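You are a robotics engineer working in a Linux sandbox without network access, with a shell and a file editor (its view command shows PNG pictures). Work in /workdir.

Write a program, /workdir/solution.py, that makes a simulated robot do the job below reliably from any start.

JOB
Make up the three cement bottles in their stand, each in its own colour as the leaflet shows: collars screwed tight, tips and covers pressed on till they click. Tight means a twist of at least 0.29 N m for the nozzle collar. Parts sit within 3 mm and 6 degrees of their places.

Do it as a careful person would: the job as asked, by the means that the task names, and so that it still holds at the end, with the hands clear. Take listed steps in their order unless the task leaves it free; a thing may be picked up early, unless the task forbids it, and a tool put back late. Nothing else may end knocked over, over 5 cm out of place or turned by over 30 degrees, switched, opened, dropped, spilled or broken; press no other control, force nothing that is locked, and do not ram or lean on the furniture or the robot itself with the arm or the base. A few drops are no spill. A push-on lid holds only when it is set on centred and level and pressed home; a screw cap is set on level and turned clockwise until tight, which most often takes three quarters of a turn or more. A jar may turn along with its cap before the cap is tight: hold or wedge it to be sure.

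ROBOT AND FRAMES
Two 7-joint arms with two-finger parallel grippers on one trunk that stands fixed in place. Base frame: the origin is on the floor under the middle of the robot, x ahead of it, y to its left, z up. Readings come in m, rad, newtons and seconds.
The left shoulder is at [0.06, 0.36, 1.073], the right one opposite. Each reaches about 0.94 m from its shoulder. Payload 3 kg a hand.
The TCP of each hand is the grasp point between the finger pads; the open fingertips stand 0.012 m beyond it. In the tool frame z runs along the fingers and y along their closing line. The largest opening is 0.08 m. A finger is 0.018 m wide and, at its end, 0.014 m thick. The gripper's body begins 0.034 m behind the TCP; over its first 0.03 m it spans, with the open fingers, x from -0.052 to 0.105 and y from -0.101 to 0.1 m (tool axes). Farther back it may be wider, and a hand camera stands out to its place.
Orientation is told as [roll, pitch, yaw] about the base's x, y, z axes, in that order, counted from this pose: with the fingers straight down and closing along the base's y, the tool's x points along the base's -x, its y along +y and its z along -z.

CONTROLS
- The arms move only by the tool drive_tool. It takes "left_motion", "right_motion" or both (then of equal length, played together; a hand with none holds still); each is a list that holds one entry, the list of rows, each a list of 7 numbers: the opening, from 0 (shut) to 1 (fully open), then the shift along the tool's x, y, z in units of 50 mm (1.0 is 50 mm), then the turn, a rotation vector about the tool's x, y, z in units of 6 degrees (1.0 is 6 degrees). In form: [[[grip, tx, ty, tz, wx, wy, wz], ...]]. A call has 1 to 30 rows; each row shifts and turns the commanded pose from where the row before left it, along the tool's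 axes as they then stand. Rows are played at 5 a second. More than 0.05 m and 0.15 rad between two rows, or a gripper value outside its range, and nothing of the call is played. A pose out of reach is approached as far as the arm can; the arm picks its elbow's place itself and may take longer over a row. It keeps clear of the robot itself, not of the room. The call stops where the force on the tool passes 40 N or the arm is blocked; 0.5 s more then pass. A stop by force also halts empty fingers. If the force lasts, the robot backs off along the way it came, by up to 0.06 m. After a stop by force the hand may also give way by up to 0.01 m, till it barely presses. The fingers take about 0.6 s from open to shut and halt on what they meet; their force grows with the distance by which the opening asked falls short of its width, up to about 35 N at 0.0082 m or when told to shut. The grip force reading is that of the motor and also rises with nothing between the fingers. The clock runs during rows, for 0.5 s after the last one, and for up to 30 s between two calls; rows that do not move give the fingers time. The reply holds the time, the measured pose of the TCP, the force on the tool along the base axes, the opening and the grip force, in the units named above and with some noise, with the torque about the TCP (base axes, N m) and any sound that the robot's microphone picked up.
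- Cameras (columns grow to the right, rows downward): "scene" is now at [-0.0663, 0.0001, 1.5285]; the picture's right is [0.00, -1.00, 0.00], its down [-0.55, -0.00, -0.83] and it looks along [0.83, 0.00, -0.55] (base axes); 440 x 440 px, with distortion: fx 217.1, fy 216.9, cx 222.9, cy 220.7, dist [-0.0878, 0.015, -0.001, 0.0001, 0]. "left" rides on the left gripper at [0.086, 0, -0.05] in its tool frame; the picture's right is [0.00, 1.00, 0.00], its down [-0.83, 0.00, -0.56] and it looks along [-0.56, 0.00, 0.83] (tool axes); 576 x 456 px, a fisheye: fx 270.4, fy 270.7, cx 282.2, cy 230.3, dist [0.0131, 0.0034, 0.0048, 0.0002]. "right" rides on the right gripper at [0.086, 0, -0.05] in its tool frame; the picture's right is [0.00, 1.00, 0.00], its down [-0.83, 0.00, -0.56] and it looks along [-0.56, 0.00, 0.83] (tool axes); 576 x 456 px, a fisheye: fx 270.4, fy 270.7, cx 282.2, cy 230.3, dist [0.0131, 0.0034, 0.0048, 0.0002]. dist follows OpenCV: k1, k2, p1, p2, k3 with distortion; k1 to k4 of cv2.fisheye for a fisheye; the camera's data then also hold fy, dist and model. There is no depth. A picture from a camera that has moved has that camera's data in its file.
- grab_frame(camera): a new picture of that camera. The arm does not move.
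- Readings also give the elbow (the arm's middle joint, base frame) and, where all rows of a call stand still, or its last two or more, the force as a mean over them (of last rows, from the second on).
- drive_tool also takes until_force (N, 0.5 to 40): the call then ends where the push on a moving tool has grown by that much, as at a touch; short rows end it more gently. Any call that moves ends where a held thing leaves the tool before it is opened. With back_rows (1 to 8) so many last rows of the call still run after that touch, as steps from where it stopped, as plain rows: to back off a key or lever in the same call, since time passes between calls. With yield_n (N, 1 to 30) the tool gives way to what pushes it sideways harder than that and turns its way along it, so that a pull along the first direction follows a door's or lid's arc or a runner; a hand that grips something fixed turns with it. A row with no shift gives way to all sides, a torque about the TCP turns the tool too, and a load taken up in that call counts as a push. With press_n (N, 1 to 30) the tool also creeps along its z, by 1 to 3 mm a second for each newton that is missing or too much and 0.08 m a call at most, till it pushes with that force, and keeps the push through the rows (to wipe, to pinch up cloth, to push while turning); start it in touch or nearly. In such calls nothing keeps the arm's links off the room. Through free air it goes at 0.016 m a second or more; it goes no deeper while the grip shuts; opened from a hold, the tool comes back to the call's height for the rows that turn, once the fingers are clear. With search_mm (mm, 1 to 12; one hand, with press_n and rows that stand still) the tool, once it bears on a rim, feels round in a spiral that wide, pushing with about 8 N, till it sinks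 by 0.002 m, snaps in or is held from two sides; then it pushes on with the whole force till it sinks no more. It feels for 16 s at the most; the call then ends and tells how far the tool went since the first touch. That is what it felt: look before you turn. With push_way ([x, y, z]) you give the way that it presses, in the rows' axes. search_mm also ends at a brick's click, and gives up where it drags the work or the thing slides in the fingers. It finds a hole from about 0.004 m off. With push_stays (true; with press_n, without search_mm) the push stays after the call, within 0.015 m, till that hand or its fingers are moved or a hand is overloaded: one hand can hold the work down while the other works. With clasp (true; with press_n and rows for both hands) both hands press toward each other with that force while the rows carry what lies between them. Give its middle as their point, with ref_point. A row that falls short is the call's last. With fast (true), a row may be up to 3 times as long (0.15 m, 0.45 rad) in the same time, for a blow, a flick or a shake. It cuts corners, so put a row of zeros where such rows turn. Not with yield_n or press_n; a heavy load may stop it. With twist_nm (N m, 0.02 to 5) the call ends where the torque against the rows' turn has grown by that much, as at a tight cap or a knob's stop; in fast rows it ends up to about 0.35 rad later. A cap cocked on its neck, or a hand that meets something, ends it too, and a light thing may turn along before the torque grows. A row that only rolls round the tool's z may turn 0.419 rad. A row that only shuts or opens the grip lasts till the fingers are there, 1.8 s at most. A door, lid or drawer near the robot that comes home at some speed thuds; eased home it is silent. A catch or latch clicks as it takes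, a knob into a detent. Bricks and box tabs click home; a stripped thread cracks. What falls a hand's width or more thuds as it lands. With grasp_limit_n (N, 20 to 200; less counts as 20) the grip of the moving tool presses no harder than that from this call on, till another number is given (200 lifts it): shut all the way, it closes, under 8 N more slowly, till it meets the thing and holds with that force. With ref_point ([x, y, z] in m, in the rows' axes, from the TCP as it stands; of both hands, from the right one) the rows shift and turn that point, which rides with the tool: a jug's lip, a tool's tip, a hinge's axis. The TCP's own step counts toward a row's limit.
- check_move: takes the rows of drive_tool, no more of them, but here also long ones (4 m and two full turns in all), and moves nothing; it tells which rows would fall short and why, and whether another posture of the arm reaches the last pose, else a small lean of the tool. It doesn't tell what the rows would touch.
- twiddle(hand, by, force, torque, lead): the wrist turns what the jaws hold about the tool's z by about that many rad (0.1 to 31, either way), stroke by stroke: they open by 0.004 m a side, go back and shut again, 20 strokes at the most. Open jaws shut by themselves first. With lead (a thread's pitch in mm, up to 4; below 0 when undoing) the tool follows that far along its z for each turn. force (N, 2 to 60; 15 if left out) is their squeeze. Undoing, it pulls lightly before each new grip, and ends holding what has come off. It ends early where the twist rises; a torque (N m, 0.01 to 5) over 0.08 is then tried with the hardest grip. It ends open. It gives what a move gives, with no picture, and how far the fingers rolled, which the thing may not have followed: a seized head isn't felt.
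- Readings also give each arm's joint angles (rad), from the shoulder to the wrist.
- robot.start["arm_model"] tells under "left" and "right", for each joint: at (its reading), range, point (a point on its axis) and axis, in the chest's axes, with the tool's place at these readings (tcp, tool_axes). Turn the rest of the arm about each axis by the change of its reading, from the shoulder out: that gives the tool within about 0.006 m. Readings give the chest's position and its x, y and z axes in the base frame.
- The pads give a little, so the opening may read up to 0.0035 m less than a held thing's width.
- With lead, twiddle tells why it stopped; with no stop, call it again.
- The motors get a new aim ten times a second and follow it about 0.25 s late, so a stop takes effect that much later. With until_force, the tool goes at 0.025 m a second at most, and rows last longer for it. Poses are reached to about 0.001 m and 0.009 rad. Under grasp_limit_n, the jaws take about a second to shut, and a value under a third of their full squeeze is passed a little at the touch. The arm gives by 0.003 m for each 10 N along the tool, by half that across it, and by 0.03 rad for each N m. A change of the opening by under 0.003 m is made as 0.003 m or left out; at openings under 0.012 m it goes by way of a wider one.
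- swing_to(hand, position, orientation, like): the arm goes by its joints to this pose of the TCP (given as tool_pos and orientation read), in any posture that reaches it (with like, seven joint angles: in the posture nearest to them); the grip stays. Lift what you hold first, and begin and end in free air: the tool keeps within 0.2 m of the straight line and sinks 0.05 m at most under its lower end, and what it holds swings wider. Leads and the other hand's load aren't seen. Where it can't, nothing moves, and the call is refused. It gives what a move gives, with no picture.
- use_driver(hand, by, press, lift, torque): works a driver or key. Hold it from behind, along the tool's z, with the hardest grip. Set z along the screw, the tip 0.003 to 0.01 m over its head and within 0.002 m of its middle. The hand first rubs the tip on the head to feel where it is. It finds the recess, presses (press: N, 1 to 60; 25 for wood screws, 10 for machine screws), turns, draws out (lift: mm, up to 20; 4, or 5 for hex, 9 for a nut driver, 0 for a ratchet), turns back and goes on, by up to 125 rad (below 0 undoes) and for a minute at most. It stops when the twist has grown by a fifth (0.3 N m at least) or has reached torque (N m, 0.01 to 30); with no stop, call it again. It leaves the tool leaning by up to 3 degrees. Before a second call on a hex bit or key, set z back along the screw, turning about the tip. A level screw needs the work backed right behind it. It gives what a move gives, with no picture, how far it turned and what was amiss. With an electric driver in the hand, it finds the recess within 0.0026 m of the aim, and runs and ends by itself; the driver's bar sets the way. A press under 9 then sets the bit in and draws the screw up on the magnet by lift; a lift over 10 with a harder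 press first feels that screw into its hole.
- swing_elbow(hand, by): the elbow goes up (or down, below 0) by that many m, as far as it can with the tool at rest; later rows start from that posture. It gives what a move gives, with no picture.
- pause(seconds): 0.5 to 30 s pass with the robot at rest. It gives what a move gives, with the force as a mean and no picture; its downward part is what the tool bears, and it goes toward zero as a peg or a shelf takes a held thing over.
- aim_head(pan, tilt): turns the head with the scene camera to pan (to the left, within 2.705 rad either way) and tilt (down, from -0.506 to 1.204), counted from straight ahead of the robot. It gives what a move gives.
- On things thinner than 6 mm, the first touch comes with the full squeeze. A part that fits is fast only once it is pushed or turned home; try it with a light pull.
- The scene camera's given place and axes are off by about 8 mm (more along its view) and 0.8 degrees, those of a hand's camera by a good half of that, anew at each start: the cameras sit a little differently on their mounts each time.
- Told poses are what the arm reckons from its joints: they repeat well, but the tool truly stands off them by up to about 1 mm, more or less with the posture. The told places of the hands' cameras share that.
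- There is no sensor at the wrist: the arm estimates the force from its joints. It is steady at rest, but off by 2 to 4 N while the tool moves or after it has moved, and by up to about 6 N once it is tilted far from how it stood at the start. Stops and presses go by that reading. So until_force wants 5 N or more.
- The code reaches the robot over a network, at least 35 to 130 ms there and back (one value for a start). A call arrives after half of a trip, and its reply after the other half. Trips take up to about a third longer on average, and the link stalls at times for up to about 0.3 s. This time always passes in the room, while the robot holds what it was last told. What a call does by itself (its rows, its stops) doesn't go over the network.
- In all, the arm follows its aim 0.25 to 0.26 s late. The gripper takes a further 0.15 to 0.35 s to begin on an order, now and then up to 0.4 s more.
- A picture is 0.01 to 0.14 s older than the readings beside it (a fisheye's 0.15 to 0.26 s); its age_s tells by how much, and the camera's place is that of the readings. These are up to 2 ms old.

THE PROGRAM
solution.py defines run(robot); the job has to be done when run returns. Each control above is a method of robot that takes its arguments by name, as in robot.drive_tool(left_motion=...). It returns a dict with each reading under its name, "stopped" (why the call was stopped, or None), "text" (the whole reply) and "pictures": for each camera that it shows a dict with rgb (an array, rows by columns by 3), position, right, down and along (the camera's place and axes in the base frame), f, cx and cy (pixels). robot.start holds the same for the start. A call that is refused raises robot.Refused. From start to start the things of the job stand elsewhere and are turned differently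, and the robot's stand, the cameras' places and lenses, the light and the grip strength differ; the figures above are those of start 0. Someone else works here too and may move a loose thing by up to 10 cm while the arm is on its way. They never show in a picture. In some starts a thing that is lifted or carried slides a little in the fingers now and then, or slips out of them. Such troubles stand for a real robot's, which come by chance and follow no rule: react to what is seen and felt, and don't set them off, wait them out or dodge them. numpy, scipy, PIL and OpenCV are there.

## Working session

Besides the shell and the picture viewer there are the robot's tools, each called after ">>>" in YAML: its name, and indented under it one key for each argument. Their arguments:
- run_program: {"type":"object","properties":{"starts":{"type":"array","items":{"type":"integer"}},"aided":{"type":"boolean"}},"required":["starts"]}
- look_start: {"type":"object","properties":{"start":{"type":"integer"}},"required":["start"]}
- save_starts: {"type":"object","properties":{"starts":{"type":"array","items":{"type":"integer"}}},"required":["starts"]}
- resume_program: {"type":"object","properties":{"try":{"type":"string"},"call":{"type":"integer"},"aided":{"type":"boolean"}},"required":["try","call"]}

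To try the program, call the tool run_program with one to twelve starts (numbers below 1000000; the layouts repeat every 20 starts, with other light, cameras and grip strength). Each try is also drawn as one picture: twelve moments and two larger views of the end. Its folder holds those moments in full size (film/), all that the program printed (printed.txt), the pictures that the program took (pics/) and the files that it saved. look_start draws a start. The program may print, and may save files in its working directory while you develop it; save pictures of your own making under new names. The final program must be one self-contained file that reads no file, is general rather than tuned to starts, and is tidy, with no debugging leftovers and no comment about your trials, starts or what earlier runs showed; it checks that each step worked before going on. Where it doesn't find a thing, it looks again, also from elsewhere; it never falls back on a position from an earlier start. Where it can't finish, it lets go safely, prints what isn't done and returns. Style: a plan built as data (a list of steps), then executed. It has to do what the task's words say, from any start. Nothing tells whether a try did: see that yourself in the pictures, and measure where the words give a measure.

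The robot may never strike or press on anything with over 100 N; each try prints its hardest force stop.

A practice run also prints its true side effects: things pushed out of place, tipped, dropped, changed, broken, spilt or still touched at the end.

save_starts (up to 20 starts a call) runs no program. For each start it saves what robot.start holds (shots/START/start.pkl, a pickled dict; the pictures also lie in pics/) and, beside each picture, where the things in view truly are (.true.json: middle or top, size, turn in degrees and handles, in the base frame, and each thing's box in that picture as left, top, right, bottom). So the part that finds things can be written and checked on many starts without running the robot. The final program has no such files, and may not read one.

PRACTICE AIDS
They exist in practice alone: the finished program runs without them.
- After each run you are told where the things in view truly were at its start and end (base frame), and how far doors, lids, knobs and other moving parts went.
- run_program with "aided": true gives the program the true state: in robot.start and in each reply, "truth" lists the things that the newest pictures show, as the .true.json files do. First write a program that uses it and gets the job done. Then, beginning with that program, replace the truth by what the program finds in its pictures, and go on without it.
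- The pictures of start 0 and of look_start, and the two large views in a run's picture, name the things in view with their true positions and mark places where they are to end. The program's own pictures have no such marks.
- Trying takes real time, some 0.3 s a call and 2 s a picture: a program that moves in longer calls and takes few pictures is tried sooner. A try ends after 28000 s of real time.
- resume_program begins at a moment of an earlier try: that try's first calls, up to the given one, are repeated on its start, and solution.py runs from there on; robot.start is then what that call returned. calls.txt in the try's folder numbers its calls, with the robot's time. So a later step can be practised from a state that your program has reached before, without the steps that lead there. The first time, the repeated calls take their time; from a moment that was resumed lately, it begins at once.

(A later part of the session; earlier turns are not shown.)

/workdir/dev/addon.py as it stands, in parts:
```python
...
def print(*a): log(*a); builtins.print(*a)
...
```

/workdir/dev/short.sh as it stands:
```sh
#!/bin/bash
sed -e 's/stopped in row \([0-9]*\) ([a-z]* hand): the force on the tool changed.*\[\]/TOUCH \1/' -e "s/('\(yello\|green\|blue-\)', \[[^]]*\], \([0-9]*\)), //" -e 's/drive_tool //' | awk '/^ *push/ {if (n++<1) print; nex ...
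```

>>> run_program:
  starts: [28,29,30,31,32,33,34,35,36,37,38,39]
  aided: true

```text
start 28: the program ran to its end; ended at 1767 s after 1515 calls; force stops 0; side effects: none; picture: runs/040_start28/film.png
truly, at the start (base frame, m): blue-banded bottle middle [0.72, 0.385, 0.766], turned -90.0 degrees; green-banded bottle middle [0.81, 0.33, 0.766], turned -90.0 degrees; yellow-banded bottle middle [0.81, 0.435, 0.766], turned -90.0 degrees; nozzle collar middle [0.83, -0.305, 0.743], turned -90.0 degrees; dispensing tip middle [0.75, -0.235, 0.752], turned -90.0 degrees; tip cover middle [0.68, -0.285, 0.75], turned -90.0 degrees; nozzle collar middle [0.83, -0.185, 0.743], turned -90.0 degrees; dispensing tip middle [0.75, -0.285, 0.752], turned -90.0 degrees; tip cover middle [0.68, -0.235, 0.75], turned -90.0 degrees; nozzle collar middle [0.83, -0.245, 0.743], turned -90.0 degrees; dispensing tip middle [0.75, -0.185, 0.752], turned -90.0 degrees; tip cover middle [0.68, -0.185, 0.75], turned -90.0 degrees; bottle stand middle [0.755, 0.055, 0.742], turned -90.0 degrees; cement bottle board middle [0.75, 0.055, 0.73], turned -90.0 degrees
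truly, at the end (base frame, m): blue-banded bottle middle [0.756, 0.129, 0.772], turned -101.0 degrees; green-banded bottle middle [0.756, 0.055, 0.772], turned -114.0 degrees; yellow-banded bottle middle [0.756, -0.021, 0.772], turned -125.0 degrees; nozzle collar middle [0.756, 0.129, 0.815], turned -147.0 degrees; dispensing tip middle [0.756, 0.129, 0.841], turned 165.0 degrees; tip cover middle [0.756, 0.129, 0.849], turned -165.0 degrees; nozzle collar middle [0.756, 0.055, 0.815], turned -31.0 degrees; dispensing tip middle [0.756, 0.055, 0.841], turned -150.0 degrees; tip cover middle [0.757, 0.055, 0.849], turned -150.0 degrees; nozzle collar middle [0.756, -0.021, 0.815], turned -137.0 degrees; dispensing tip middle [0.756, -0.021, 0.84], turned -30.0 degrees; tip cover middle [0.756, -0.021, 0.849], turned -75.0 degrees
stand the green bottle in its pocket: the green bottle is not between the fingers
set the yellow collar on its bottle: the yellow collar is not between the fingers
The blue collar took a twist of about 0.46 N m.
The green collar took a twist of about 0.44 N m.
The yellow collar took a twist of about 0.49 N m.
press the blue tip on: the blue tip is not between the fingers
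press the blue cover on: the blue cover is not between the fingers
All three bottles are made up.

start 29: the program ran to its end; ended at 1813 s after 1521 calls; force stops 0; side effects: none; picture: runs/040_start29/film.png
truly, at the start (base frame, m): blue-banded bottle middle [0.72, 0.385, 0.766], turned -90.0 degrees; green-banded bottle middle [0.81, 0.33, 0.766], turned -90.0 degrees; yellow-banded bottle middle [0.81, 0.435, 0.766], turned -90.0 degrees; nozzle collar middle [0.83, -0.305, 0.743], turned -90.0 degrees; dispensing tip middle [0.75, -0.235, 0.752], turned -90.0 degrees; tip cover middle [0.68, -0.285, 0.75], turned -90.0 degrees; nozzle collar middle [0.83, -0.185, 0.743], turned -90.0 degrees; dispensing tip middle [0.75, -0.285, 0.752], turned -90.0 degrees; tip cover middle [0.68, -0.235, 0.75], turned -90.0 degrees; nozzle collar middle [0.83, -0.245, 0.743], turned -90.0 degrees; dispensing tip middle [0.75, -0.185, 0.752], turned -90.0 degrees; tip cover middle [0.68, -0.185, 0.75], turned -90.0 degrees; bottle stand middle [0.755, 0.055, 0.742], turned -90.0 degrees; cement bottle board middle [0.75, 0.055, 0.73], turned -90.0 degrees
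truly, at the end (base frame, m): blue-banded bottle middle [0.757, 0.129, 0.772], turned -99.0 degrees; green-banded bottle middle [0.757, 0.054, 0.772], turned -84.0 degrees; yellow-banded bottle middle [0.757, -0.02, 0.772], turned -121.0 degrees; nozzle collar middle [0.757, 0.129, 0.815], turned -143.0 degrees; dispensing tip middle [0.757, 0.129, 0.841], turned -106.0 degrees; tip cover middle [0.757, 0.129, 0.849], turned -120.0 degrees; nozzle collar middle [0.757, 0.054, 0.815], turned -39.0 degrees; dispensing tip middle [0.757, 0.054, 0.84], turned -152.0 degrees; tip cover middle [0.757, 0.054, 0.849], turned -150.0 degrees; nozzle collar middle [0.757, -0.02, 0.815], turned -74.0 degrees; dispensing tip middle [0.757, -0.02, 0.841], turned -29.0 degrees; tip cover middle [0.757, -0.02, 0.849], turned -74.0 degrees
stand the green bottle in its pocket: the green bottle is not between the fingers
set the green collar on its bottle: the green collar is not between the fingers
The blue collar took a twist of about 0.51 N m.
The green collar took a twist of about 0.52 N m.
The yellow collar took a twist of about 0.53 N m.
press the blue tip on: the blue tip is not between the fingers
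press the yellow cover on: the yellow cover is not between the fingers
All three bottles are made up.

start 30: the program ran to its end; ended at 1749 s after 1499 calls; force stops 0; side effects: none; picture: runs/040_start30/film.png
truly, at the start (base frame, m): blue-banded bottle middle [0.72, 0.385, 0.766], turned -90.0 degrees; green-banded bottle middle [0.81, 0.33, 0.766], turned -90.0 degrees; yellow-banded bottle middle [0.81, 0.435, 0.766], turned -90.0 degrees; nozzle collar middle [0.83, -0.305, 0.743], turned -90.0 degrees; dispensing tip middle [0.75, -0.235, 0.752], turned -90.0 degrees; tip cover middle [0.68, -0.285, 0.75], turned -90.0 degrees; nozzle collar middle [0.83, -0.185, 0.743], turned -90.0 degrees; dispensing tip middle [0.75, -0.285, 0.752], turned -90.0 degrees; tip cover middle [0.68, -0.235, 0.75], turned -90.0 degrees; nozzle collar middle [0.83, -0.245, 0.743], turned -90.0 degrees; dispensing tip middle [0.75, -0.185, 0.752], turned -90.0 degrees; tip cover middle [0.68, -0.185, 0.75], turned -90.0 degrees; bottle stand middle [0.755, 0.055, 0.742], turned -90.0 degrees; cement bottle board middle [0.75, 0.055, 0.73], turned -90.0 degrees
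truly, at the end (base frame, m): blue-banded bottle middle [0.757, 0.129, 0.772], turned -100.0 degrees; green-banded bottle middle [0.757, 0.054, 0.772], turned -81.0 degrees; yellow-banded bottle middle [0.756, -0.021, 0.772], turned -128.0 degrees; nozzle collar middle [0.757, 0.129, 0.815], turned -159.0 degrees; dispensing tip middle [0.757, 0.129, 0.841], turned -136.0 degrees; tip cover middle [0.757, 0.129, 0.849], turned -135.0 degrees; nozzle collar middle [0.757, 0.054, 0.815], turned -21.0 degrees; dispensing tip middle [0.757, 0.055, 0.841], turned -106.0 degrees; tip cover middle [0.757, 0.055, 0.849], turned -150.0 degrees; nozzle collar middle [0.756, -0.021, 0.815], turned -66.0 degrees; dispensing tip middle [0.756, -0.021, 0.84], turned -134.0 degrees; tip cover middle [0.756, -0.021, 0.849], turned -91.0 degrees
stand the blue bottle in its pocket: the blue bottle is not between the fingers
set the blue collar on its bottle: the blue collar is not between the fingers
The blue collar took a twist of about 0.52 N m.
The green collar took a twist of about 0.47 N m.
The yellow collar took a twist of about 0.48 N m.
press the green tip on: the green tip is not between the fingers
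press the yellow cover on: the yellow cover is not between the fingers
All three bottles are made up.

start 31: the program ran to its end; ended at 1871 s after 1560 calls; force stops 0; side effects: none; picture: runs/040_start31/film.png
truly, at the start (base frame, m): blue-banded bottle middle [0.72, 0.385, 0.766], turned -90.0 degrees; green-banded bottle middle [0.81, 0.33, 0.766], turned -90.0 degrees; yellow-banded bottle middle [0.81, 0.435, 0.766], turned -90.0 degrees; nozzle collar middle [0.83, -0.305, 0.743], turned -90.0 degrees; dispensing tip middle [0.75, -0.235, 0.752], turned -90.0 degrees; tip cover middle [0.68, -0.285, 0.75], turned -90.0 degrees; nozzle collar middle [0.83, -0.185, 0.743], turned -90.0 degrees; dispensing tip middle [0.75, -0.285, 0.752], turned -90.0 degrees; tip cover middle [0.68, -0.235, 0.75], turned -90.0 degrees; nozzle collar middle [0.83, -0.245, 0.743], turned -90.0 degrees; dispensing tip middle [0.75, -0.185, 0.752], turned -90.0 degrees; tip cover middle [0.68, -0.185, 0.75], turned -90.0 degrees; bottle stand middle [0.755, 0.055, 0.742], turned -90.0 degrees; cement bottle board middle [0.75, 0.055, 0.73], turned -90.0 degrees
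truly, at the end (base frame, m): blue-banded bottle middle [0.756, 0.129, 0.772], turned -131.0 degrees; green-banded bottle middle [0.755, 0.054, 0.772], turned -89.0 degrees; yellow-banded bottle middle [0.756, -0.021, 0.772], turned -122.0 degrees; nozzle collar middle [0.756, 0.129, 0.815], turned -100.0 degrees; dispensing tip middle [0.756, 0.129, 0.84], turned 117.0 degrees; tip cover middle [0.756, 0.129, 0.849], turned -150.0 degrees; nozzle collar middle [0.755, 0.054, 0.815], turned -30.0 degrees; dispensing tip middle [0.756, 0.054, 0.84], turned -151.0 degrees; tip cover middle [0.756, 0.054, 0.849], turned -151.0 degrees; nozzle collar middle [0.756, -0.021, 0.815], turned -76.0 degrees; dispensing tip middle [0.756, -0.021, 0.84], turned -163.0 degrees; tip cover middle [0.756, -0.02, 0.849], turned 83.0 degrees
stand the blue bottle in its pocket: the blue bottle is not between the fingers
set the blue collar on its bottle: the blue collar is not between the fingers
The blue collar took a twist of about 0.53 N m.
The green collar took a twist of about 0.51 N m.
The yellow collar took a twist of about 0.53 N m.
press the blue tip on: the blue tip is not between the fingers
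press the yellow cover on: the yellow cover is not between the fingers
All three bottles are made up.

start 32: the program ran to its end; ended at 2323 s after 1961 calls; force stops 0; side effects: none; picture: runs/040_start32/film.png
truly, at the start (base frame, m): blue-banded bottle middle [0.72, 0.385, 0.766], turned -90.0 degrees; green-banded bottle middle [0.81, 0.33, 0.766], turned -90.0 degrees; yellow-banded bottle middle [0.81, 0.435, 0.766], turned -90.0 degrees; nozzle collar middle [0.83, -0.305, 0.743], turned -90.0 degrees; dispensing tip middle [0.75, -0.235, 0.752], turned -90.0 degrees; tip cover middle [0.68, -0.285, 0.75], turned -90.0 degrees; nozzle collar middle [0.83, -0.185, 0.743], turned -90.0 degrees; dispensing tip middle [0.75, -0.285, 0.752], turned -90.0 degrees; tip cover middle [0.68, -0.235, 0.75], turned -90.0 degrees; nozzle collar middle [0.83, -0.245, 0.743], turned -90.0 degrees; dispensing tip middle [0.75, -0.185, 0.752], turned -90.0 degrees; tip cover middle [0.68, -0.185, 0.75], turned -90.0 degrees; bottle stand middle [0.755, 0.055, 0.742], turned -90.0 degrees; cement bottle board middle [0.75, 0.055, 0.73], turned -90.0 degrees
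truly, at the end (base frame, m): blue-banded bottle middle [0.757, 0.129, 0.772], turned -179.0 degrees; green-banded bottle middle [0.757, 0.054, 0.772], turned -104.0 degrees; yellow-banded bottle middle [0.756, -0.02, 0.772], turned -120.0 degrees; nozzle collar middle [0.757, 0.129, 0.815], turned 134.0 degrees; dispensing tip middle [0.757, 0.129, 0.841], turned -150.0 degrees; tip cover middle [0.757, 0.129, 0.849], turned -150.0 degrees; nozzle collar middle [0.757, 0.054, 0.815], turned -44.0 degrees; dispensing tip middle [0.757, 0.054, 0.841], turned -153.0 degrees; tip cover middle [0.757, 0.054, 0.849], turned -151.0 degrees; nozzle collar middle [0.756, -0.02, 0.815], turned -60.0 degrees; dispensing tip middle [0.756, -0.02, 0.84], turned -25.0 degrees; tip cover middle [0.757, -0.02, 0.849], turned -75.0 degrees
stand the green bottle in its pocket: the green bottle is not between the fingers
set the green collar on its bottle: the green collar is not between the fingers
The blue collar took a twist of about 0.58 N m.
The green collar took a twist of about 0.52 N m.
The yellow collar took a twist of about 0.52 N m.
press the yellow tip on: the yellow tip is not between the fingers
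press the yellow tip on: the yellow tip is not between the fingers
press the yellow tip on: the yellow tip is not between the fingers
press the yellow tip on: the yellow tip is not between the fingers
press the yellow tip on: the yellow tip is not between the fingers
press the blue cover on: the blue cover is not between the fingers
All three bottles are made up.

start 33: the program ran to its end; ended at 1862 s after 1551 calls; force stops 0; side effects: none; picture: runs/040_start33/film.png
truly, at the start (base frame, m): blue-banded bottle middle [0.72, 0.385, 0.766], turned -90.0 degrees; green-banded bottle middle [0.81, 0.33, 0.766], turned -90.0 degrees; yellow-banded bottle middle [0.81, 0.435, 0.766], turned -90.0 degrees; nozzle collar middle [0.83, -0.305, 0.743], turned -90.0 degrees; dispensing tip middle [0.75, -0.235, 0.752], turned -90.0 degrees; tip cover middle [0.68, -0.285, 0.75], turned -90.0 degrees; nozzle collar middle [0.83, -0.185, 0.743], turned -90.0 degrees; dispensing tip middle [0.75, -0.285, 0.752], turned -90.0 degrees; tip cover middle [0.68, -0.235, 0.75], turned -90.0 degrees; nozzle collar middle [0.83, -0.245, 0.743], turned -90.0 degrees; dispensing tip middle [0.75, -0.185, 0.752], turned -90.0 degrees; tip cover middle [0.68, -0.185, 0.75], turned -90.0 degrees; bottle stand middle [0.755, 0.055, 0.742], turned -90.0 degrees; cement bottle board middle [0.75, 0.055, 0.73], turned -90.0 degrees
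truly, at the end (base frame, m): blue-banded bottle middle [0.757, 0.129, 0.772], turned -101.0 degrees; green-banded bottle middle [0.757, 0.054, 0.772], turned -87.0 degrees; yellow-banded bottle middle [0.757, -0.021, 0.772], turned -117.0 degrees; nozzle collar middle [0.757, 0.129, 0.815], turned -146.0 degrees; dispensing tip middle [0.757, 0.129, 0.841], turned -103.0 degrees; tip cover middle [0.757, 0.129, 0.849], turned -121.0 degrees; nozzle collar middle [0.757, 0.054, 0.815], turned -27.0 degrees; dispensing tip middle [0.757, 0.054, 0.841], turned -140.0 degrees; tip cover middle [0.757, 0.054, 0.849], turned -150.0 degrees; nozzle collar middle [0.757, -0.021, 0.815], turned -70.0 degrees; dispensing tip middle [0.757, -0.021, 0.84], turned -43.0 degrees; tip cover middle [0.757, -0.021, 0.849], turned -118.0 degrees
stand the yellow bottle in its pocket: the yellow bottle is not between the fingers
set the yellow collar on its bottle: the yellow collar is not between the fingers
The blue collar took a twist of about 0.49 N m.
The green collar took a twist of about 0.47 N m.
The yellow collar took a twist of about 0.45 N m.
press the blue tip on: the blue tip is not between the fingers
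press the yellow cover on: the yellow cover is not between the fingers
All three bottles are made up.

start 34: the program ran to its end; ended at 1995 s after 1639 calls; force stops 0; side effects: none; picture: runs/040_start34/film.png
truly, at the start (base frame, m): blue-banded bottle middle [0.72, 0.385, 0.766], turned -90.0 degrees; green-banded bottle middle [0.81, 0.33, 0.766], turned -90.0 degrees; yellow-banded bottle middle [0.81, 0.435, 0.766], turned -90.0 degrees; nozzle collar middle [0.83, -0.305, 0.743], turned -90.0 degrees; dispensing tip middle [0.75, -0.235, 0.752], turned -90.0 degrees; tip cover middle [0.68, -0.285, 0.75], turned -90.0 degrees; nozzle collar middle [0.83, -0.185, 0.743], turned -90.0 degrees; dispensing tip middle [0.75, -0.285, 0.752], turned -90.0 degrees; tip cover middle [0.68, -0.235, 0.75], turned -90.0 degrees; nozzle collar middle [0.83, -0.245, 0.743], turned -90.0 degrees; dispensing tip middle [0.75, -0.185, 0.752], turned -90.0 degrees; tip cover middle [0.68, -0.185, 0.75], turned -90.0 degrees; bottle stand middle [0.755, 0.055, 0.742], turned -90.0 degrees; cement bottle board middle [0.75, 0.055, 0.73], turned -90.0 degrees
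truly, at the end (base frame, m): blue-banded bottle middle [0.756, 0.13, 0.772], turned -102.0 degrees; green-banded bottle middle [0.756, 0.054, 0.772], turned -86.0 degrees; yellow-banded bottle middle [0.756, -0.021, 0.772], turned -118.0 degrees; nozzle collar middle [0.756, 0.13, 0.815], turned -71.0 degrees; dispensing tip middle [0.756, 0.13, 0.841], turned -14.0 degrees; tip cover middle [0.756, 0.13, 0.849], turned -120.0 degrees; nozzle collar middle [0.756, 0.054, 0.815], turned -10.0 degrees; dispensing tip middle [0.756, 0.054, 0.84], turned -145.0 degrees; tip cover middle [0.756, 0.054, 0.849], turned -150.0 degrees; nozzle collar middle [0.756, -0.021, 0.815], turned -74.0 degrees; dispensing tip middle [0.756, -0.021, 0.84], turned -137.0 degrees; tip cover middle [0.756, -0.021, 0.849], turned -90.0 degrees
stand the green bottle in its pocket: the green bottle is not between the fingers
set the blue collar on its bottle: the blue collar is not between the fingers
The blue collar took a twist of about 0.52 N m.
The green collar took a twist of about 0.57 N m.
The yellow collar took a twist of about 0.55 N m.
press the blue tip on: the blue tip is not between the fingers
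press the green cover on: the green cover is not between the fingers
All three bottles are made up.

start 35: the program ran to its end; ended at 1811 s after 1589 calls; force stops 0; side effects: none; picture: runs/040_start35/film.png
truly, at the start (base frame, m): blue-banded bottle middle [0.72, 0.385, 0.766], turned -90.0 degrees; green-banded bottle middle [0.81, 0.33, 0.766], turned -90.0 degrees; yellow-banded bottle middle [0.81, 0.435, 0.766], turned -90.0 degrees; nozzle collar middle [0.83, -0.305, 0.743], turned -90.0 degrees; dispensing tip middle [0.75, -0.235, 0.752], turned -90.0 degrees; tip cover middle [0.68, -0.285, 0.75], turned -90.0 degrees; nozzle collar middle [0.83, -0.185, 0.743], turned -90.0 degrees; dispensing tip middle [0.75, -0.285, 0.752], turned -90.0 degrees; tip cover middle [0.68, -0.235, 0.75], turned -90.0 degrees; nozzle collar middle [0.83, -0.245, 0.743], turned -90.0 degrees; dispensing tip middle [0.75, -0.185, 0.752], turned -90.0 degrees; tip cover middle [0.68, -0.185, 0.75], turned -90.0 degrees; bottle stand middle [0.755, 0.055, 0.742], turned -90.0 degrees; cement bottle board middle [0.75, 0.055, 0.73], turned -90.0 degrees
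truly, at the end (base frame, m): blue-banded bottle middle [0.755, 0.129, 0.772], turned -180.0 degrees; green-banded bottle middle [0.756, 0.054, 0.772], turned -179.0 degrees; yellow-banded bottle middle [0.756, -0.02, 0.772], turned -125.0 degrees; nozzle collar middle [0.755, 0.129, 0.815], turned 136.0 degrees; dispensing tip middle [0.755, 0.129, 0.841], turned -149.0 degrees; tip cover middle [0.756, 0.129, 0.849], turned -76.0 degrees; nozzle collar middle [0.756, 0.054, 0.815], turned -119.0 degrees; dispensing tip middle [0.756, 0.054, 0.841], turned -15.0 degrees; tip cover middle [0.756, 0.054, 0.849], turned -120.0 degrees; nozzle collar middle [0.756, -0.02, 0.815], turned -61.0 degrees; dispensing tip middle [0.756, -0.02, 0.841], turned -178.0 degrees; tip cover middle [0.756, -0.02, 0.849], turned -75.0 degrees
stand the blue bottle in its pocket: the blue bottle is not between the fingers
set the blue collar on its bottle: the blue collar is not between the fingers
The blue collar took a twist of about 0.50 N m.
The green collar took a twist of about 0.46 N m.
The yellow collar took a twist of about 0.47 N m.
press the green tip on: the green tip is not between the fingers
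press the blue cover on: the blue cover is not between the fingers
All three bottles are made up.

start 36: the program ran to its end; ended at 1948 s after 1624 calls; force stops 0; side effects: none; picture: runs/040_start36/film.png
truly, at the start (base frame, m): blue-banded bottle middle [0.72, 0.385, 0.766], turned -90.0 degrees; green-banded bottle middle [0.81, 0.33, 0.766], turned -90.0 degrees; yellow-banded bottle middle [0.81, 0.435, 0.766], turned -90.0 degrees; nozzle collar middle [0.83, -0.305, 0.743], turned -90.0 degrees; dispensing tip middle [0.75, -0.235, 0.752], turned -90.0 degrees; tip cover middle [0.68, -0.285, 0.75], turned -90.0 degrees; nozzle collar middle [0.83, -0.185, 0.743], turned -90.0 degrees; dispensing tip middle [0.75, -0.285, 0.752], turned -90.0 degrees; tip cover middle [0.68, -0.235, 0.75], turned -90.0 degrees; nozzle collar middle [0.83, -0.245, 0.743], turned -90.0 degrees; dispensing tip middle [0.75, -0.185, 0.752], turned -90.0 degrees; tip cover middle [0.68, -0.185, 0.75], turned -90.0 degrees; bottle stand middle [0.755, 0.055, 0.742], turned -90.0 degrees; cement bottle board middle [0.75, 0.055, 0.73], turned -90.0 degrees
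truly, at the end (base frame, m): blue-banded bottle middle [0.757, 0.129, 0.772], turned -85.0 degrees; green-banded bottle middle [0.757, 0.054, 0.772], turned -81.0 degrees; yellow-banded bottle middle [0.757, -0.021, 0.772], turned -119.0 degrees; nozzle collar middle [0.757, 0.129, 0.815], turned 34.0 degrees; dispensing tip middle [0.757, 0.129, 0.841], turned 37.0 degrees; tip cover middle [0.757, 0.129, 0.849], turned 24.0 degrees; nozzle collar middle [0.757, 0.054, 0.815], turned -7.0 degrees; dispensing tip middle [0.757, 0.054, 0.841], turned -150.0 degrees; tip cover middle [0.757, 0.054, 0.849], turned -151.0 degrees; nozzle collar middle [0.757, -0.021, 0.815], turned -59.0 degrees; dispensing tip middle [0.757, -0.021, 0.841], turned -149.0 degrees; tip cover middle [0.757, -0.021, 0.849], turned -90.0 degrees
stand the blue bottle in its pocket: the blue bottle is not between the fingers
set the blue collar on its bottle: the blue collar is not between the fingers
The blue collar took a twist of about 0.61 N m.
The green collar took a twist of about 0.51 N m.
The yellow collar took a twist of about 0.55 N m.
press the blue tip on: the blue tip is not between the fingers
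press the blue tip on: the blue tip is not between the fingers
press the blue cover on: the blue cover is not between the fingers
All three bottles are made up.

start 37: the program ran to its end; ended at 3069 s after 2391 calls; force stops 0; side effects: none; picture: runs/040_start37/film.png
truly, at the start (base frame, m): blue-banded bottle middle [0.72, 0.385, 0.766], turned -90.0 degrees; green-banded bottle middle [0.81, 0.33, 0.766], turned -90.0 degrees; yellow-banded bottle middle [0.81, 0.435, 0.766], turned -90.0 degrees; nozzle collar middle [0.83, -0.305, 0.743], turned -90.0 degrees; dispensing tip middle [0.75, -0.235, 0.752], turned -90.0 degrees; tip cover middle [0.68, -0.285, 0.75], turned -90.0 degrees; nozzle collar middle [0.83, -0.185, 0.743], turned -90.0 degrees; dispensing tip middle [0.75, -0.285, 0.752], turned -90.0 degrees; tip cover middle [0.68, -0.235, 0.75], turned -90.0 degrees; nozzle collar middle [0.83, -0.245, 0.743], turned -90.0 degrees; dispensing tip middle [0.75, -0.185, 0.752], turned -90.0 degrees; tip cover middle [0.68, -0.185, 0.75], turned -90.0 degrees; bottle stand middle [0.755, 0.055, 0.742], turned -90.0 degrees
truly, at the end (base frame, m): blue-banded bottle middle [0.463, 0.164, 0.021], turned 102.0 degrees; green-banded bottle middle [0.757, 0.054, 0.772], turned -78.0 degrees; yellow-banded bottle middle [0.757, -0.02, 0.772], turned -110.0 degrees; nozzle collar middle [0.831, -0.305, 0.743], turned -90.0 degrees; dispensing tip middle [0.752, -0.236, 0.752], turned -89.0 degrees; tip cover middle [0.681, -0.285, 0.75], turned -90.0 degrees; nozzle collar middle [0.757, 0.054, 0.815], turned -32.0 degrees; dispensing tip middle [0.757, 0.054, 0.841], turned -170.0 degrees; tip cover middle [0.758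, 0.054, 0.849], turned 52.0 degrees; nozzle collar middle [0.757, -0.02, 0.815], turned -137.0 degrees; dispensing tip middle [0.757, -0.02, 0.84], turned -45.0 degrees; tip cover middle [0.757, -0.02, 0.849], turned -75.0 degrees
stand the blue bottle in its pocket: the blue bottle is not to be seen on the blue pocket
stand the blue bottle in its pocket: the blue bottle is nowhere to be seen
stand the blue bottle in its pocket: the blue bottle is nowhere to be seen
stand the blue bottle in its pocket: the blue bottle is nowhere to be seen
stand the blue bottle in its pocket: the blue bottle is nowhere to be seen
stand the blue bottle in its pocket: the blue bottle is nowhere to be seen
set the green collar on its bottle: the green collar is not between the fingers
The green collar took a twist of about 0.46 N m.
The yellow collar took a twist of about 0.54 N m.
press the green tip on: the green tip is not between the fingers
press the green tip on: the green tip is not between the fingers
press the green cover on: the green cover is not between the fingers
Not done: stand the blue bottle in its pocket; set the blue collar on its bottle; screw the blue collar down; tighten the blue collar; press the blue tip on; press the blue cover on

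start 38: the program ran to its end; ended at 2079 s after 1753 calls; force stops 0; side effects: none; picture: runs/040_start38/film.png
truly, at the start (base frame, m): blue-banded bottle middle [0.72, 0.385, 0.766], turned -90.0 degrees; green-banded bottle middle [0.81, 0.33, 0.766], turned -90.0 degrees; yellow-banded bottle middle [0.81, 0.435, 0.766], turned -90.0 degrees; nozzle collar middle [0.83, -0.305, 0.743], turned -90.0 degrees; dispensing tip middle [0.75, -0.235, 0.752], turned -90.0 degrees; tip cover middle [0.68, -0.285, 0.75], turned -90.0 degrees; nozzle collar middle [0.83, -0.185, 0.743], turned -90.0 degrees; dispensing tip middle [0.75, -0.285, 0.752], turned -90.0 degrees; tip cover middle [0.68, -0.235, 0.75], turned -90.0 degrees; nozzle collar middle [0.83, -0.245, 0.743], turned -90.0 degrees; dispensing tip middle [0.75, -0.185, 0.752], turned -90.0 degrees; tip cover middle [0.68, -0.185, 0.75], turned -90.0 degrees; bottle stand middle [0.755, 0.055, 0.742], turned -90.0 degrees; cement bottle board middle [0.75, 0.055, 0.73], turned -90.0 degrees
truly, at the end (base frame, m): blue-banded bottle middle [0.757, 0.129, 0.772], turned -101.0 degrees; green-banded bottle middle [0.757, 0.053, 0.772], turned -161.0 degrees; yellow-banded bottle middle [0.757, -0.022, 0.772], turned -119.0 degrees; nozzle collar middle [0.757, 0.129, 0.815], turned -146.0 degrees; dispensing tip middle [0.757, 0.128, 0.84], turned 136.0 degrees; tip cover middle [0.757, 0.128, 0.849], turned -120.0 degrees; nozzle collar middle [0.757, 0.053, 0.815], turned -100.0 degrees; dispensing tip middle [0.757, 0.053, 0.84], turned -149.0 degrees; tip cover middle [0.757, 0.053, 0.849], turned -150.0 degrees; nozzle collar middle [0.757, -0.022, 0.815], turned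 -73.0 degrees; dispensing tip middle [0.756, -0.022, 0.84], turned -104.0 degrees; tip cover middle [0.756, -0.022, 0.849], turned 11.0 degrees
stand the blue bottle in its pocket: the blue bottle is not between the fingers
set the green collar on its bottle: the green collar is not between the fingers
The blue collar took a twist of about 0.56 N m.
The green collar took a twist of about 0.53 N m.
The yellow collar took a twist of about 0.49 N m.
press the blue tip on: the blue tip is not between the fingers
press the blue tip on: the blue tip is not between the fingers
press the yellow cover on: the yellow cover is not between the fingers
All three bottles are made up.

start 39: the program ran to its end; ended at 2136 s after 1722 calls; force stops 0; side effects: none; picture: runs/040_start39/film.png
truly, at the start (base frame, m): blue-banded bottle middle [0.72, 0.385, 0.766], turned -90.0 degrees; green-banded bottle middle [0.81, 0.33, 0.766], turned -90.0 degrees; yellow-banded bottle middle [0.81, 0.435, 0.766], turned -90.0 degrees; nozzle collar middle [0.83, -0.305, 0.743], turned -90.0 degrees; dispensing tip middle [0.75, -0.235, 0.752], turned -90.0 degrees; tip cover middle [0.68, -0.285, 0.75], turned -90.0 degrees; nozzle collar middle [0.83, -0.185, 0.743], turned -90.0 degrees; dispensing tip middle [0.75, -0.285, 0.752], turned -90.0 degrees; tip cover middle [0.68, -0.235, 0.75], turned -90.0 degrees; nozzle collar middle [0.83, -0.245, 0.743], turned -90.0 degrees; dispensing tip middle [0.75, -0.185, 0.752], turned -90.0 degrees; tip cover middle [0.68, -0.185, 0.75], turned -90.0 degrees; bottle stand middle [0.755, 0.055, 0.742], turned -90.0 degrees; cement bottle board middle [0.75, 0.055, 0.73], turned -90.0 degrees
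truly, at the end (base frame, m): blue-banded bottle middle [0.757, 0.129, 0.772], turned -106.0 degrees; green-banded bottle middle [0.757, 0.054, 0.772], turned -79.0 degrees; yellow-banded bottle middle [0.757, -0.02, 0.772], turned -123.0 degrees; nozzle collar middle [0.757, 0.129, 0.815], turned -155.0 degrees; dispensing tip middle [0.758, 0.129, 0.84], turned -152.0 degrees; tip cover middle [0.758, 0.129, 0.849], turned 173.0 degrees; nozzle collar middle [0.757, 0.054, 0.815], turned -26.0 degrees; dispensing tip middle [0.757, 0.054, 0.84], turned -150.0 degrees; tip cover middle [0.757, 0.054, 0.849], turned -150.0 degrees; nozzle collar middle [0.757, -0.02, 0.815], turned -32.0 degrees; dispensing tip middle [0.757, -0.02, 0.841], turned 157.0 degrees; tip cover middle [0.757, -0.02, 0.849], turned -90.0 degrees
stand the yellow bottle in its pocket: the yellow bottle is not between the fingers
set the blue collar on its bottle: the blue collar is not between the fingers
The blue collar took a twist of about 0.52 N m.
The green collar took a twist of about 0.42 N m.
The yellow collar took a twist of about 0.51 N m.
press the yellow tip on: the yellow tip is not between the fingers
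press the yellow tip on: the yellow tip is not between the fingers
press the blue cover on: the blue cover is not between the fingers
All three bottles are made up.
```

```bash
cd /workdir; sed -n 17,45p runs/040_start37/log.txt | bash dev/short.sh; sed -n 28,85p runs/040_start37/trace.txt | cut -c1-190
```

```text
== #35 t=43 real 85 cpu 9: stand the blue bottle in its pocket
   grasp blue bottle left cost 0.22 yaw 0 lean 0 cam 0.00 bend 0.64 open 62 askew 0.00 cpu 1.1
   #43 blue bottle ok [719.7 384.9 727.8] moved 2.9 m 0.79 sh 0.98 err [-0.5 -0.2 -0.2] tilt 0.3/0 yaw -90.0
   grasp blue bottle left cost 0.22 yaw 0 lean 0 cam 0.00 bend 0.63 open 62 askew 0.00 cpu 1.1
DROP blue bottle from 77
   #71 stand ok [755.4  54.9 754.2] yaw 0.2 m 0.83 [([0.755, 0.055, 0.742], -90.0)]
   #71 load False d [-0.1 -1.   0.3] rot [ 1.   0.4 -0. ] m 0.65 sh 0.97 w 41.6 | prior err [-0.3  0.2 -0.8] tilt 0.1/2 yaw -105.0 | fit err [ 0.  -0.2 -1.2] tilt 1.1/2 yaw -105.0
   #80 TOUCH 6
   #80 release blue bottle at [755.3 130.1 780.4] yaw -15 lean 0 w 41.6 bend 0.83 q [0.3, 1.0, 0.0, 1.4, -0.1, 0.8, 0.1] err [-0.3 -0.   0.1] tilt 0.1/2 yaw -105.0
   #90 blue bottle NO [752.1 132.  737.9] moved 5.7 m 0.11 sh 0.19 err [-6.3 15.7  1.7] tilt 5.7/70 yaw -123.0
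   #97 blue bottle NO [755.2 133.8 739.1] moved 6.4 m 0.15 sh 0.21 err [-6.  16.7  2.6] tilt 9.4/70 yaw -123.0
stand the blue bottle in its pocket: the blue bottle is not to be seen on the blue pocket
== #97 t=114 real 201 cpu 15: back off
== #98 t=116 real 202 cpu 15: stand the blue bottle in its pocket
   #106 search cpu 1.1
      not found blue bottle [([0.755, 0.118, 0.774], 70, -123.0), ([0.81, 0.33, 0.766], 0, -90.0), ([0.81, 0.435, 0.766], 0, -90.0)]
   #117 search cpu 1.1
      not found blue bottle [([0.755, 0.118, 0.774], 70, -123.0), ([0.81, 0.33, 0.766], 0, -90.0), ([0.81, 0.435, 0.766], 0, -90.0)]
   #127 search cpu 0.1
      not found blue bottle [([0.755, 0.118, 0.774], 70, -123.0), ([0.81, 0.33, 0.766], 0, -90.0), ([0.81, 0.435, 0.766], 0, -90.0)]
   #140 search cpu 1.5
      not found blue bottle [([0.755, 0.118, 0.774], 70, -123.0), ([0.81, 0.33, 0.766], 0, -90.0), ([0.81, 0.435, 0.766], 0, -90.0)]
   #153 search cpu 1.2
      not found blue bottle [([0.755, 0.118, 0.774], 70, -123.0), ([0.81, 0.33, 0.766], 0, -90.0), ([0.81, 0.435, 0.766], 0, -90.0)]
   #160 search cpu 0.4
      not found blue bottle [([0.755, 0.118, 0.774], 70, -123.0), ([0.81, 0.33, 0.766], 0, -90.0), ([0.81, 0.435, 0.766], 0, -90.0)]
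   #173 search cpu 1.0
      not found blue bottle [([0.755, 0.118, 0.774], 70, -123.0), ([0.81, 0.33, 0.766], 0, -90.0), ([0.81, 0.435, 0.766], 0, -90.0)]
   #184 search cpu 0.3
#48 t 60.3  left rows 1 at [719, 385, 810] yaw 0 lean [0, 0] w 62.0 q [0.0, 0.7, -0.04, 1.76, 0.05, 0.69, -0.07] elbow [0.33, 0.36, 1.26] F [ 0.9  0.2 -1.5] 
#49 t 61.2  left rows 1 at [720, 386, 810] yaw 0 lean [0, 0] w 62.0 q [0.0, 0.7, -0.04, 1.77, 0.05, 0.68, -0.07] elbow [0.33, 0.36, 1.26] F [ 1.1  0.5 -0.4] 
#50 t 62.1  left rows 1 at [720, 384, 810] yaw 0 lean [0, 0] w 62.0 q [0.0, 0.7, -0.04, 1.76, 0.05, 0.69, -0.06] elbow [0.33, 0.36, 1.26] F [ 1.9  0.2 -1.3] 
#53 t 66.0  left rows 9 at [720, 384, 775] yaw 0 lean [0, 0] w 62.0 q [0.0, 0.77, -0.04, 1.74, 0.05, 0.64, -0.07] elbow [0.34, 0.36, 1.24] F [ 1.4 -0.1  0. ] 
#54 t 66.9  left rows 1 at [719, 385, 774] yaw 0 lean [0, 0] w 62.0 q [0.0, 0.77, -0.04, 1.74, 0.05, 0.64, -0.07] elbow [0.34, 0.36, 1.24] F [ 0.7 -0.3  0.4] 
#55 t 67.7  left rows 1 at [719, 385, 775] yaw -0 lean [0, 0] w 62.0 q [0.0, 0.76, -0.04, 1.75, 0.05, 0.62, -0.07] elbow [0.34, 0.36, 1.24] F [ 0.5  1.3 -1.7] 
#56 t 68.6  left rows 1 at [720, 385, 774] yaw 0 lean [0, 0] w 62.0 q [0.0, 0.77, -0.04, 1.74, 0.05, 0.64, -0.07] elbow [0.34, 0.36, 1.24] F [-1.4 -0.5 -1.8] 
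#57 t 69.5  left rows 1 at [719, 385, 775] yaw 0 lean [0, 0] w 62.0 q [0.0, 0.77, -0.04, 1.74, 0.05, 0.64, -0.07] elbow [0.34, 0.36, 1.24] F [-0.8  0.8 -2. ] 
#58 t 70.3  left rows 1 at [719, 385, 774] yaw 0 lean [1, 0] w 62.0 q [0.01, 0.77, -0.05, 1.75, 0.04, 0.62, -0.06] elbow [0.34, 0.36, 1.24] F [-1.1 -0.9 -0.8] 
#59 t 72.0  left rows 1 at [719, 385, 774] yaw 0 lean [1, 0] w 41.3 q [0.01, 0.77, -0.05, 1.75, 0.04, 0.62, -0.06] elbow [0.34, 0.36, 1.24] F [-1.2 -1.  -1.1] 
#60 t 73.9  left rows 6 at [720, 385, 804] yaw 0 lean [1, 0] w 41.3 q [0.01, 0.7, -0.05, 1.76, 0.04, 0.66, -0.06] elbow [0.33, 0.36, 1.26] F [ 0.8  1.1 -0.4] 
#61 t 75.2  left rows 3 at [720, 385, 852] yaw 0 lean [1, 0] w 41.3 q [0.01, 0.61, -0.05, 1.78, 0.04, 0.74, -0.06] elbow [0.31, 0.36, 1.28] F [-0.4 -0.2 -1.4] 
#62 t 76.6  left rows 4 at [698, 378, 871] yaw 0 lean [1, 0] w 60.4 q [0.03, 0.52, -0.06, 1.88, 0.03, 0.73, -0.04] elbow [0.29, 0.36, 1.31] F [0.5 1.1 0.1] 
#63 t 78.5  left rows 1 at [698, 378, 871] yaw 0 lean [1, 0] w 41.6 q [0.02, 0.52, -0.05, 1.88, 0.03, 0.73, -0.04] elbow [0.29, 0.36, 1.31] F [0.5 1.  0.1] 
#64 t 80.1  left rows 4 at [734, 252, 872] yaw -9 lean [0, 0] w 41.6 q [0.15, 0.64, 0.01, 1.67, -0.01, 0.83, 0.01] elbow [0.31, 0.32, 1.28] F [-1.1  2.3 -0.4] 
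#65 t 81.3  left rows 3 at [760, 155, 872] yaw -15 lean [0, 0] w 41.6 q [0.25, 0.79, 0.04, 1.41, -0.04, 0.94, 0.05] elbow [0.33, 0.29, 1.24] F [ 0.1  1.1 -0.2] 
#66 t 82.6  left rows 3 at [760, 154, 830] yaw -15 lean [0, 0] w 41.6 q [0.25, 0.86, 0.04, 1.4, -0.04, 0.88, 0.05] elbow [0.34, 0.28, 1.22] F [ 1.5  0.  -0.1] 
#69 t 85.2  left rows 2 at [747, 106, 829] yaw -15 lean [0, 0] w 41.6 q [0.32, 0.87, 0.05, 1.38, -0.05, 0.89, 0.12] elbow [0.34, 0.26, 1.21] F [ 0.2  0.3 -1.1] 
#72 t 88.3  left rows 1 at [753, 130, 830] yaw -15 lean [0, 0] w 41.6 q [0.28, 0.86, 0.05, 1.4, -0.05, 0.88, 0.09] elbow [0.34, 0.27, 1.22] F [ 0.5 -3.  -1.6] 
#73 t 89.2  left rows 1 at [755, 130, 816] yaw -15 lean [0, 0] w 41.6 q [0.28, 0.89, 0.05, 1.38, -0.05, 0.87, 0.09] elbow [0.34, 0.27, 1.21] F [ 0.7  1.2 -1.2] 
#74 t 90.3  left rows 2 at [754, 130, 806] yaw -15 lean [0, 0] w 41.6 q [0.28, 0.91, 0.05, 1.38, -0.05, 0.86, 0.09] elbow [0.35, 0.27, 1.2] F [-0.7 -0.9 -1.1] 
#75 t 91.1  left rows 1 at [754, 130, 806] yaw -15 lean [0, 0] w 41.6 q [0.28, 0.91, 0.05, 1.38, -0.05, 0.86, 0.08] elbow [0.35, 0.27, 1.2] F [-1.  -0.2 -0.9] 
#76 t 92.0  left rows 1 at [754, 131, 806] yaw -15 lean [0, 0] w 41.6 q [0.28, 0.91, 0.05, 1.38, -0.05, 0.85, 0.09] elbow [0.35, 0.27, 1.2] F [-0.9 -0.8 -0.7] 
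#77 t 92.9  left rows 1 at [754, 130, 805] yaw -15 lean [0, 0] w 41.6 q [0.28, 0.91, 0.05, 1.38, -0.05, 0.85, 0.09] elbow [0.35, 0.27, 1.2] F [-0.6  0.3  0.3] 
#78 t 93.7  left rows 1 at [754, 130, 805] yaw -15 lean [0, 0] w 41.6 q [0.28, 0.91, 0.05, 1.38, -0.05, 0.85, 0.08] elbow [0.35, 0.27, 1.2] F [-1.2 -0.2 -0.5] 
#79 t 95.8  left rows 7 at [755, 130, 792] yaw -15 lean [0, 0] w 41.6 q [0.28, 0.94, 0.04, 1.36, -0.05, 0.84, 0.08] elbow [0.35, 0.27, 1.19] F [-0.4  2.7 -0.6] 
#80 t 97.8  left rows 6 at [755, 130, 780] yaw -15 lean [0, 0] w 41.6 q [0.28, 0.96, 0.05, 1.36, -0.05, 0.83, 0.08] elbow [0.35, 0.27, 1.19] F [-0.8  2.4 -0.6] stopped in row 6 (left hand): 
#81 t 98.7  left rows 1 at [755, 130, 780] yaw -15 lean [0, 0] w 41.6 q [0.28, 0.96, 0.05, 1.36, -0.05, 0.83, 0.08] elbow [0.35, 0.27, 1.19] F [-1.2  1.9  1.2] 
#82 t 100.0  left rows 1 at [755, 129, 780] yaw -15 lean [0, 0] w 51.5 q [0.28, 0.96, 0.05, 1.36, -0.05, 0.82, 0.08] elbow [0.35, 0.27, 1.19] F [-0.4  1.4  1.2] 
#83 t 101.9  left rows 6 at [755, 129, 820] yaw -15 lean [0, 0] w 51.5 q [0.28, 0.88, 0.05, 1.39, -0.05, 0.87, 0.08] elbow [0.34, 0.27, 1.21] F [-1.8 -0.8 -1.2] 
#84 t 102.7  left rows 1 at [755, 130, 835] yaw -15 lean [0, 0] w 51.5 q [0.28, 0.86, 0.05, 1.39, -0.04, 0.89, 0.08] elbow [0.34, 0.28, 1.22] F [ 0.5  1.1 -2.4] 
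#85 t 103.7  left rows 1 at [748, 105, 835] yaw -15 lean [0, 0] w 51.5 q [0.31, 0.86, 0.06, 1.38, -0.05, 0.9, 0.11] elbow [0.34, 0.27, 1.22] F [-0.3  0.2 -0.2] 
#88 t 106.3  left rows 2 at [761, 154, 834] yaw -15 lean [0, 0] w 51.5 q [0.25, 0.85, 0.05, 1.4, -0.04, 0.88, 0.04] elbow [0.34, 0.28, 1.22] F [-2.1 -0.9  0.6] 
#91 t 109.0  left rows 1 at [761, 154, 850] yaw -15 lean [0, 0] w 51.5 q [0.25, 0.83, 0.05, 1.41, -0.04, 0.91, 0.04] elbow [0.34, 0.29, 1.23] F [ 0.1  0.8 -1.4] 
#92 t 109.9  left rows 1 at [764, 168, 850] yaw -15 lean [0, 0] w 51.5 q [0.23, 0.82, 0.05, 1.41, -0.04, 0.91, 0.02] elbow [0.34, 0.29, 1.23] F [ 0.3  0.6 -2.3] 
#95 t 112.8  left rows 3 at [744, 91, 851] yaw -15 lean [0, 0] w 51.5 q [0.33, 0.84, 0.06, 1.38, -0.05, 0.92, 0.13] elbow [0.33, 0.26, 1.22] F [-0.6  1.9  0.6] 
#98 t 116.3  left rows 5 at [743, 92, 885] yaw -15 lean [0, 0] w 51.5 q [0.33, 0.78, 0.06, 1.38, -0.05, 0.97, 0.13] elbow [0.33, 0.26, 1.24] F [-1.3  0.7 -0.2] 
#99 t 117.5  left rows 1 at [743, 91, 885] yaw -15 lean [0, 0] w 79.9 q [0.33, 0.78, 0.06, 1.38, -0.05, 0.97, 0.13] elbow [0.33, 0.26, 1.24] F [-1.1  0.9 -0.1] 
#100 t 118.4  left rows 1 at [743, 92, 896] yaw -15 lean [0, 0] w 79.9 q [0.33, 0.77, 0.06, 1.38, -0.05, 0.99, 0.13] elbow [0.32, 0.27, 1.24] F [-1.   2.1  0.1] 
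#101 t 119.8  left rows 4 at [635, 90, 895] yaw 0 lean [0, -6] w 79.9 q [0.44, 0.44, 0.0, 1.97, -0.08, 0.64, 0.51] elbow [0.25, 0.27, 1.32] F [ 0.3  1.1 -0.8] 
#104 t 122.6  left rows 3 at [635, 170, 896] yaw -0 lean [0, -6] w 79.9 q [0.34, 0.37, -0.01, 2.09, -0.04, 0.58, 0.36] elbow [0.24, 0.3, 1.34] F [-1.4 -1.4  0.8] 
#107 t 126.8  left rows 4 at [634, 171, 966] yaw -0 lean [0, -6] w 79.9 q [0.34, 0.25, -0.01, 2.06, -0.04, 0.74, 0.35] elbow [0.21, 0.31, 1.36] F [ 1.9  0.  -1.7] 
#108 t 128.2  left rows 4 at [588, 289, 965] yaw 0 lean [-1, -4] w 79.9 q [0.21, 0.07, -0.08, 2.3, 0.01, 0.71, 0.13] elbow [0.16, 0.34, 1.38] F [ 0.3  0.1 -1.2] 
#109 t 129.7  left rows 4 at [542, 406, 964] yaw -0 lean [0, -1] w 79.9 q [0.09, -0.04, -0.18, 2.43, -0.0, 0.73, -0.09] elbow [0.13, 0.37, 1.39] F [ 0.6 -1.1  0.5] 
#110 t 130.8  left rows 2 at [520, 465, 964] yaw -0 lean [-1, 0] w 79.9 q [0.02, -0.07, -0.25, 2.46, -0.01, 0.75, -0.23] elbow [0.12, 0.38, 1.39] F [ 0.2 -0.4  0.7] 
#111 t 133.0  right rows 4 at [635, -285, 964] yaw -0 lean [0, -6] w 79.9 q [0.13, 0.18, 0.0, 2.15, -0.02, 0.71, 0.15] elbow [0.2, -0.34, 1.37] F [ 0.  -0.4 -2.3] 
#112 t 135.2  right rows 4 at [635, -284, 896] yaw -0 lean [0, -6] w 79.9 q [0.13, 0.31, 0.0, 2.18, -0.03, 0.56, 0.16] elbow [0.23, -0.34, 1.35] F [-0.3  0.2 -2.5] 
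#115 t 138.1  right rows 3 at [634, -204, 896] yaw -0 lean [0, -5] w 79.9 q [0.24, 0.35, 0.02, 2.12, -0.07, 0.58, 0.32] elbow [0.24, -0.31, 1.34] F [-2.4 -1.1 -1.8] 
#118 t 142.1  right rows 4 at [634, -205, 966] yaw -0 lean [0, -6] w 79.9 q [0.24, 0.22, 0.03, 2.09, -0.05, 0.74, 0.3] elbow [0.2, -0.32, 1.36] F [-0.1 -0.5 -3. ] 
#119 t 143.6  right rows 4 at [558, -305, 966] yaw 0 lean [0, -2] w 79.9 q [0.14, -0.01, -0.03, 2.38, -0.0, 0.73, 0.11] elbow [0.14, -0.35, 1.39] F [ 0.2 -1.1 -2.4] 
#120 t 144.7  right rows 2 at [520, -355, 966] yaw 0 lean [0, 0] w 79.9 q [0.09, -0.11, -0.08, 2.49, -0.01, 0.75, 0.01] elbow [0.11, -0.36, 1.4] F [-1.6 -0.4 -2.8] 
#121 t 146.3  left rows 4 at [635, 395, 964] yaw -0 lean [0, -6] w 79.9 q [0.1, 0.18, -0.16, 2.17, 0.05, 0.7, -0.1] elbow [0.2, 0.36, 1.37] F [0.4 0.1 0. ] 
#122 t 147.8  left rows 4 at [635, 395, 895] yaw 0 lean [0, -6] w 79.9 q [0.09, 0.3, -0.14, 2.2, 0.1, 0.55, -0.13] elbow [0.23, 0.36, 1.35] F [0.4 0.8 1.1] 
#125 t 150.6  left rows 3 at [635, 315, 895] yaw 0 lean [0, -6] w 79.9 q [0.2, 0.3, -0.12, 2.2, 0.05, 0.55, 0.05] elbow [0.23, 0.33, 1.35] F [ 0.9 -0.8 -1.3] 
#128 t 153.6  left rows 4 at [635, 315, 965] yaw 0 lean [0, -6] w 79.9 q [0.2, 0.18, -0.13, 2.17, 0.02, 0.7, 0.06] elbow [0.2, 0.34, 1.37] F [ 0.1  0.  -1.3] 
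#129 t 155.0  left rows 4 at [558, 415, 964] yaw 0 lean [-1, -2] w 79.9 q [0.09, -0.0, -0.21, 2.39, 0.02, 0.72, -0.12] elbow [0.14, 0.37, 1.39] F [ 0.2 -0.6  0.8] 
#130 t 156.1  left rows 2 at [519, 465, 964] yaw 0 lean [0, 0] w 79.9 q [0.04, -0.08, -0.26, 2.46, -0.02, 0.75, -0.21] elbow [0.12, 0.38, 1.39] F [ 0.4  0.2 -1.3] 
#131 t 157.6  right rows 4 at [571, -234, 966] yaw -0 lean [0, -2] w 79.9 q [0.2, 0.06, 0.04, 2.3, -0.03, 0.75, 0.26] elbow [0.16, -0.34, 1.38] F [-1.1 -0.7 -2.7] 
```

```bash
cd /workdir && ls runs/040_start37/pics | grep png | sort -n | head -20 | tr '\n' ' '; python3 - <<'P'
from PIL import Image
import glob,re
fs=sorted(glob.glob('runs/040_start37/pics/*.png'),key=lambda f:int(f.split('/')[-1].split('_')[0]))
fs=[f for f in fs if 45<int(f.split('/')[-1].split('_')[0])<105][:6]
print(fs)
W=Image.new('RGB',(576*3,456*2))
for i,f in enumerate(fs): W.paste(Image.open(f),(576*(i%3),456*(i//3)))
W.save('/tmp/m.png')
P
```

```text
000_left.png 000_right.png 000_scene.png 003_left.png 007_right.png 010_left.png 014_left.png 025_right.png 029_right.png 039_left.png 042_left.png 048_left.png 052_left.png 062_left.png 082_left.png 085_left.png 104_left.png 108_left.png 112_left.png 116_left.png ['runs/040_start37/pics/048_left.png', 'runs/040_start37/pics/052_left.png', 'runs/040_start37/pics/062_left.png', 'runs/040_start37/pics/082_left.png', 'runs/040_start37/pics/085_left.png', 'runs/040_start37/pics/104_left.png']
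```

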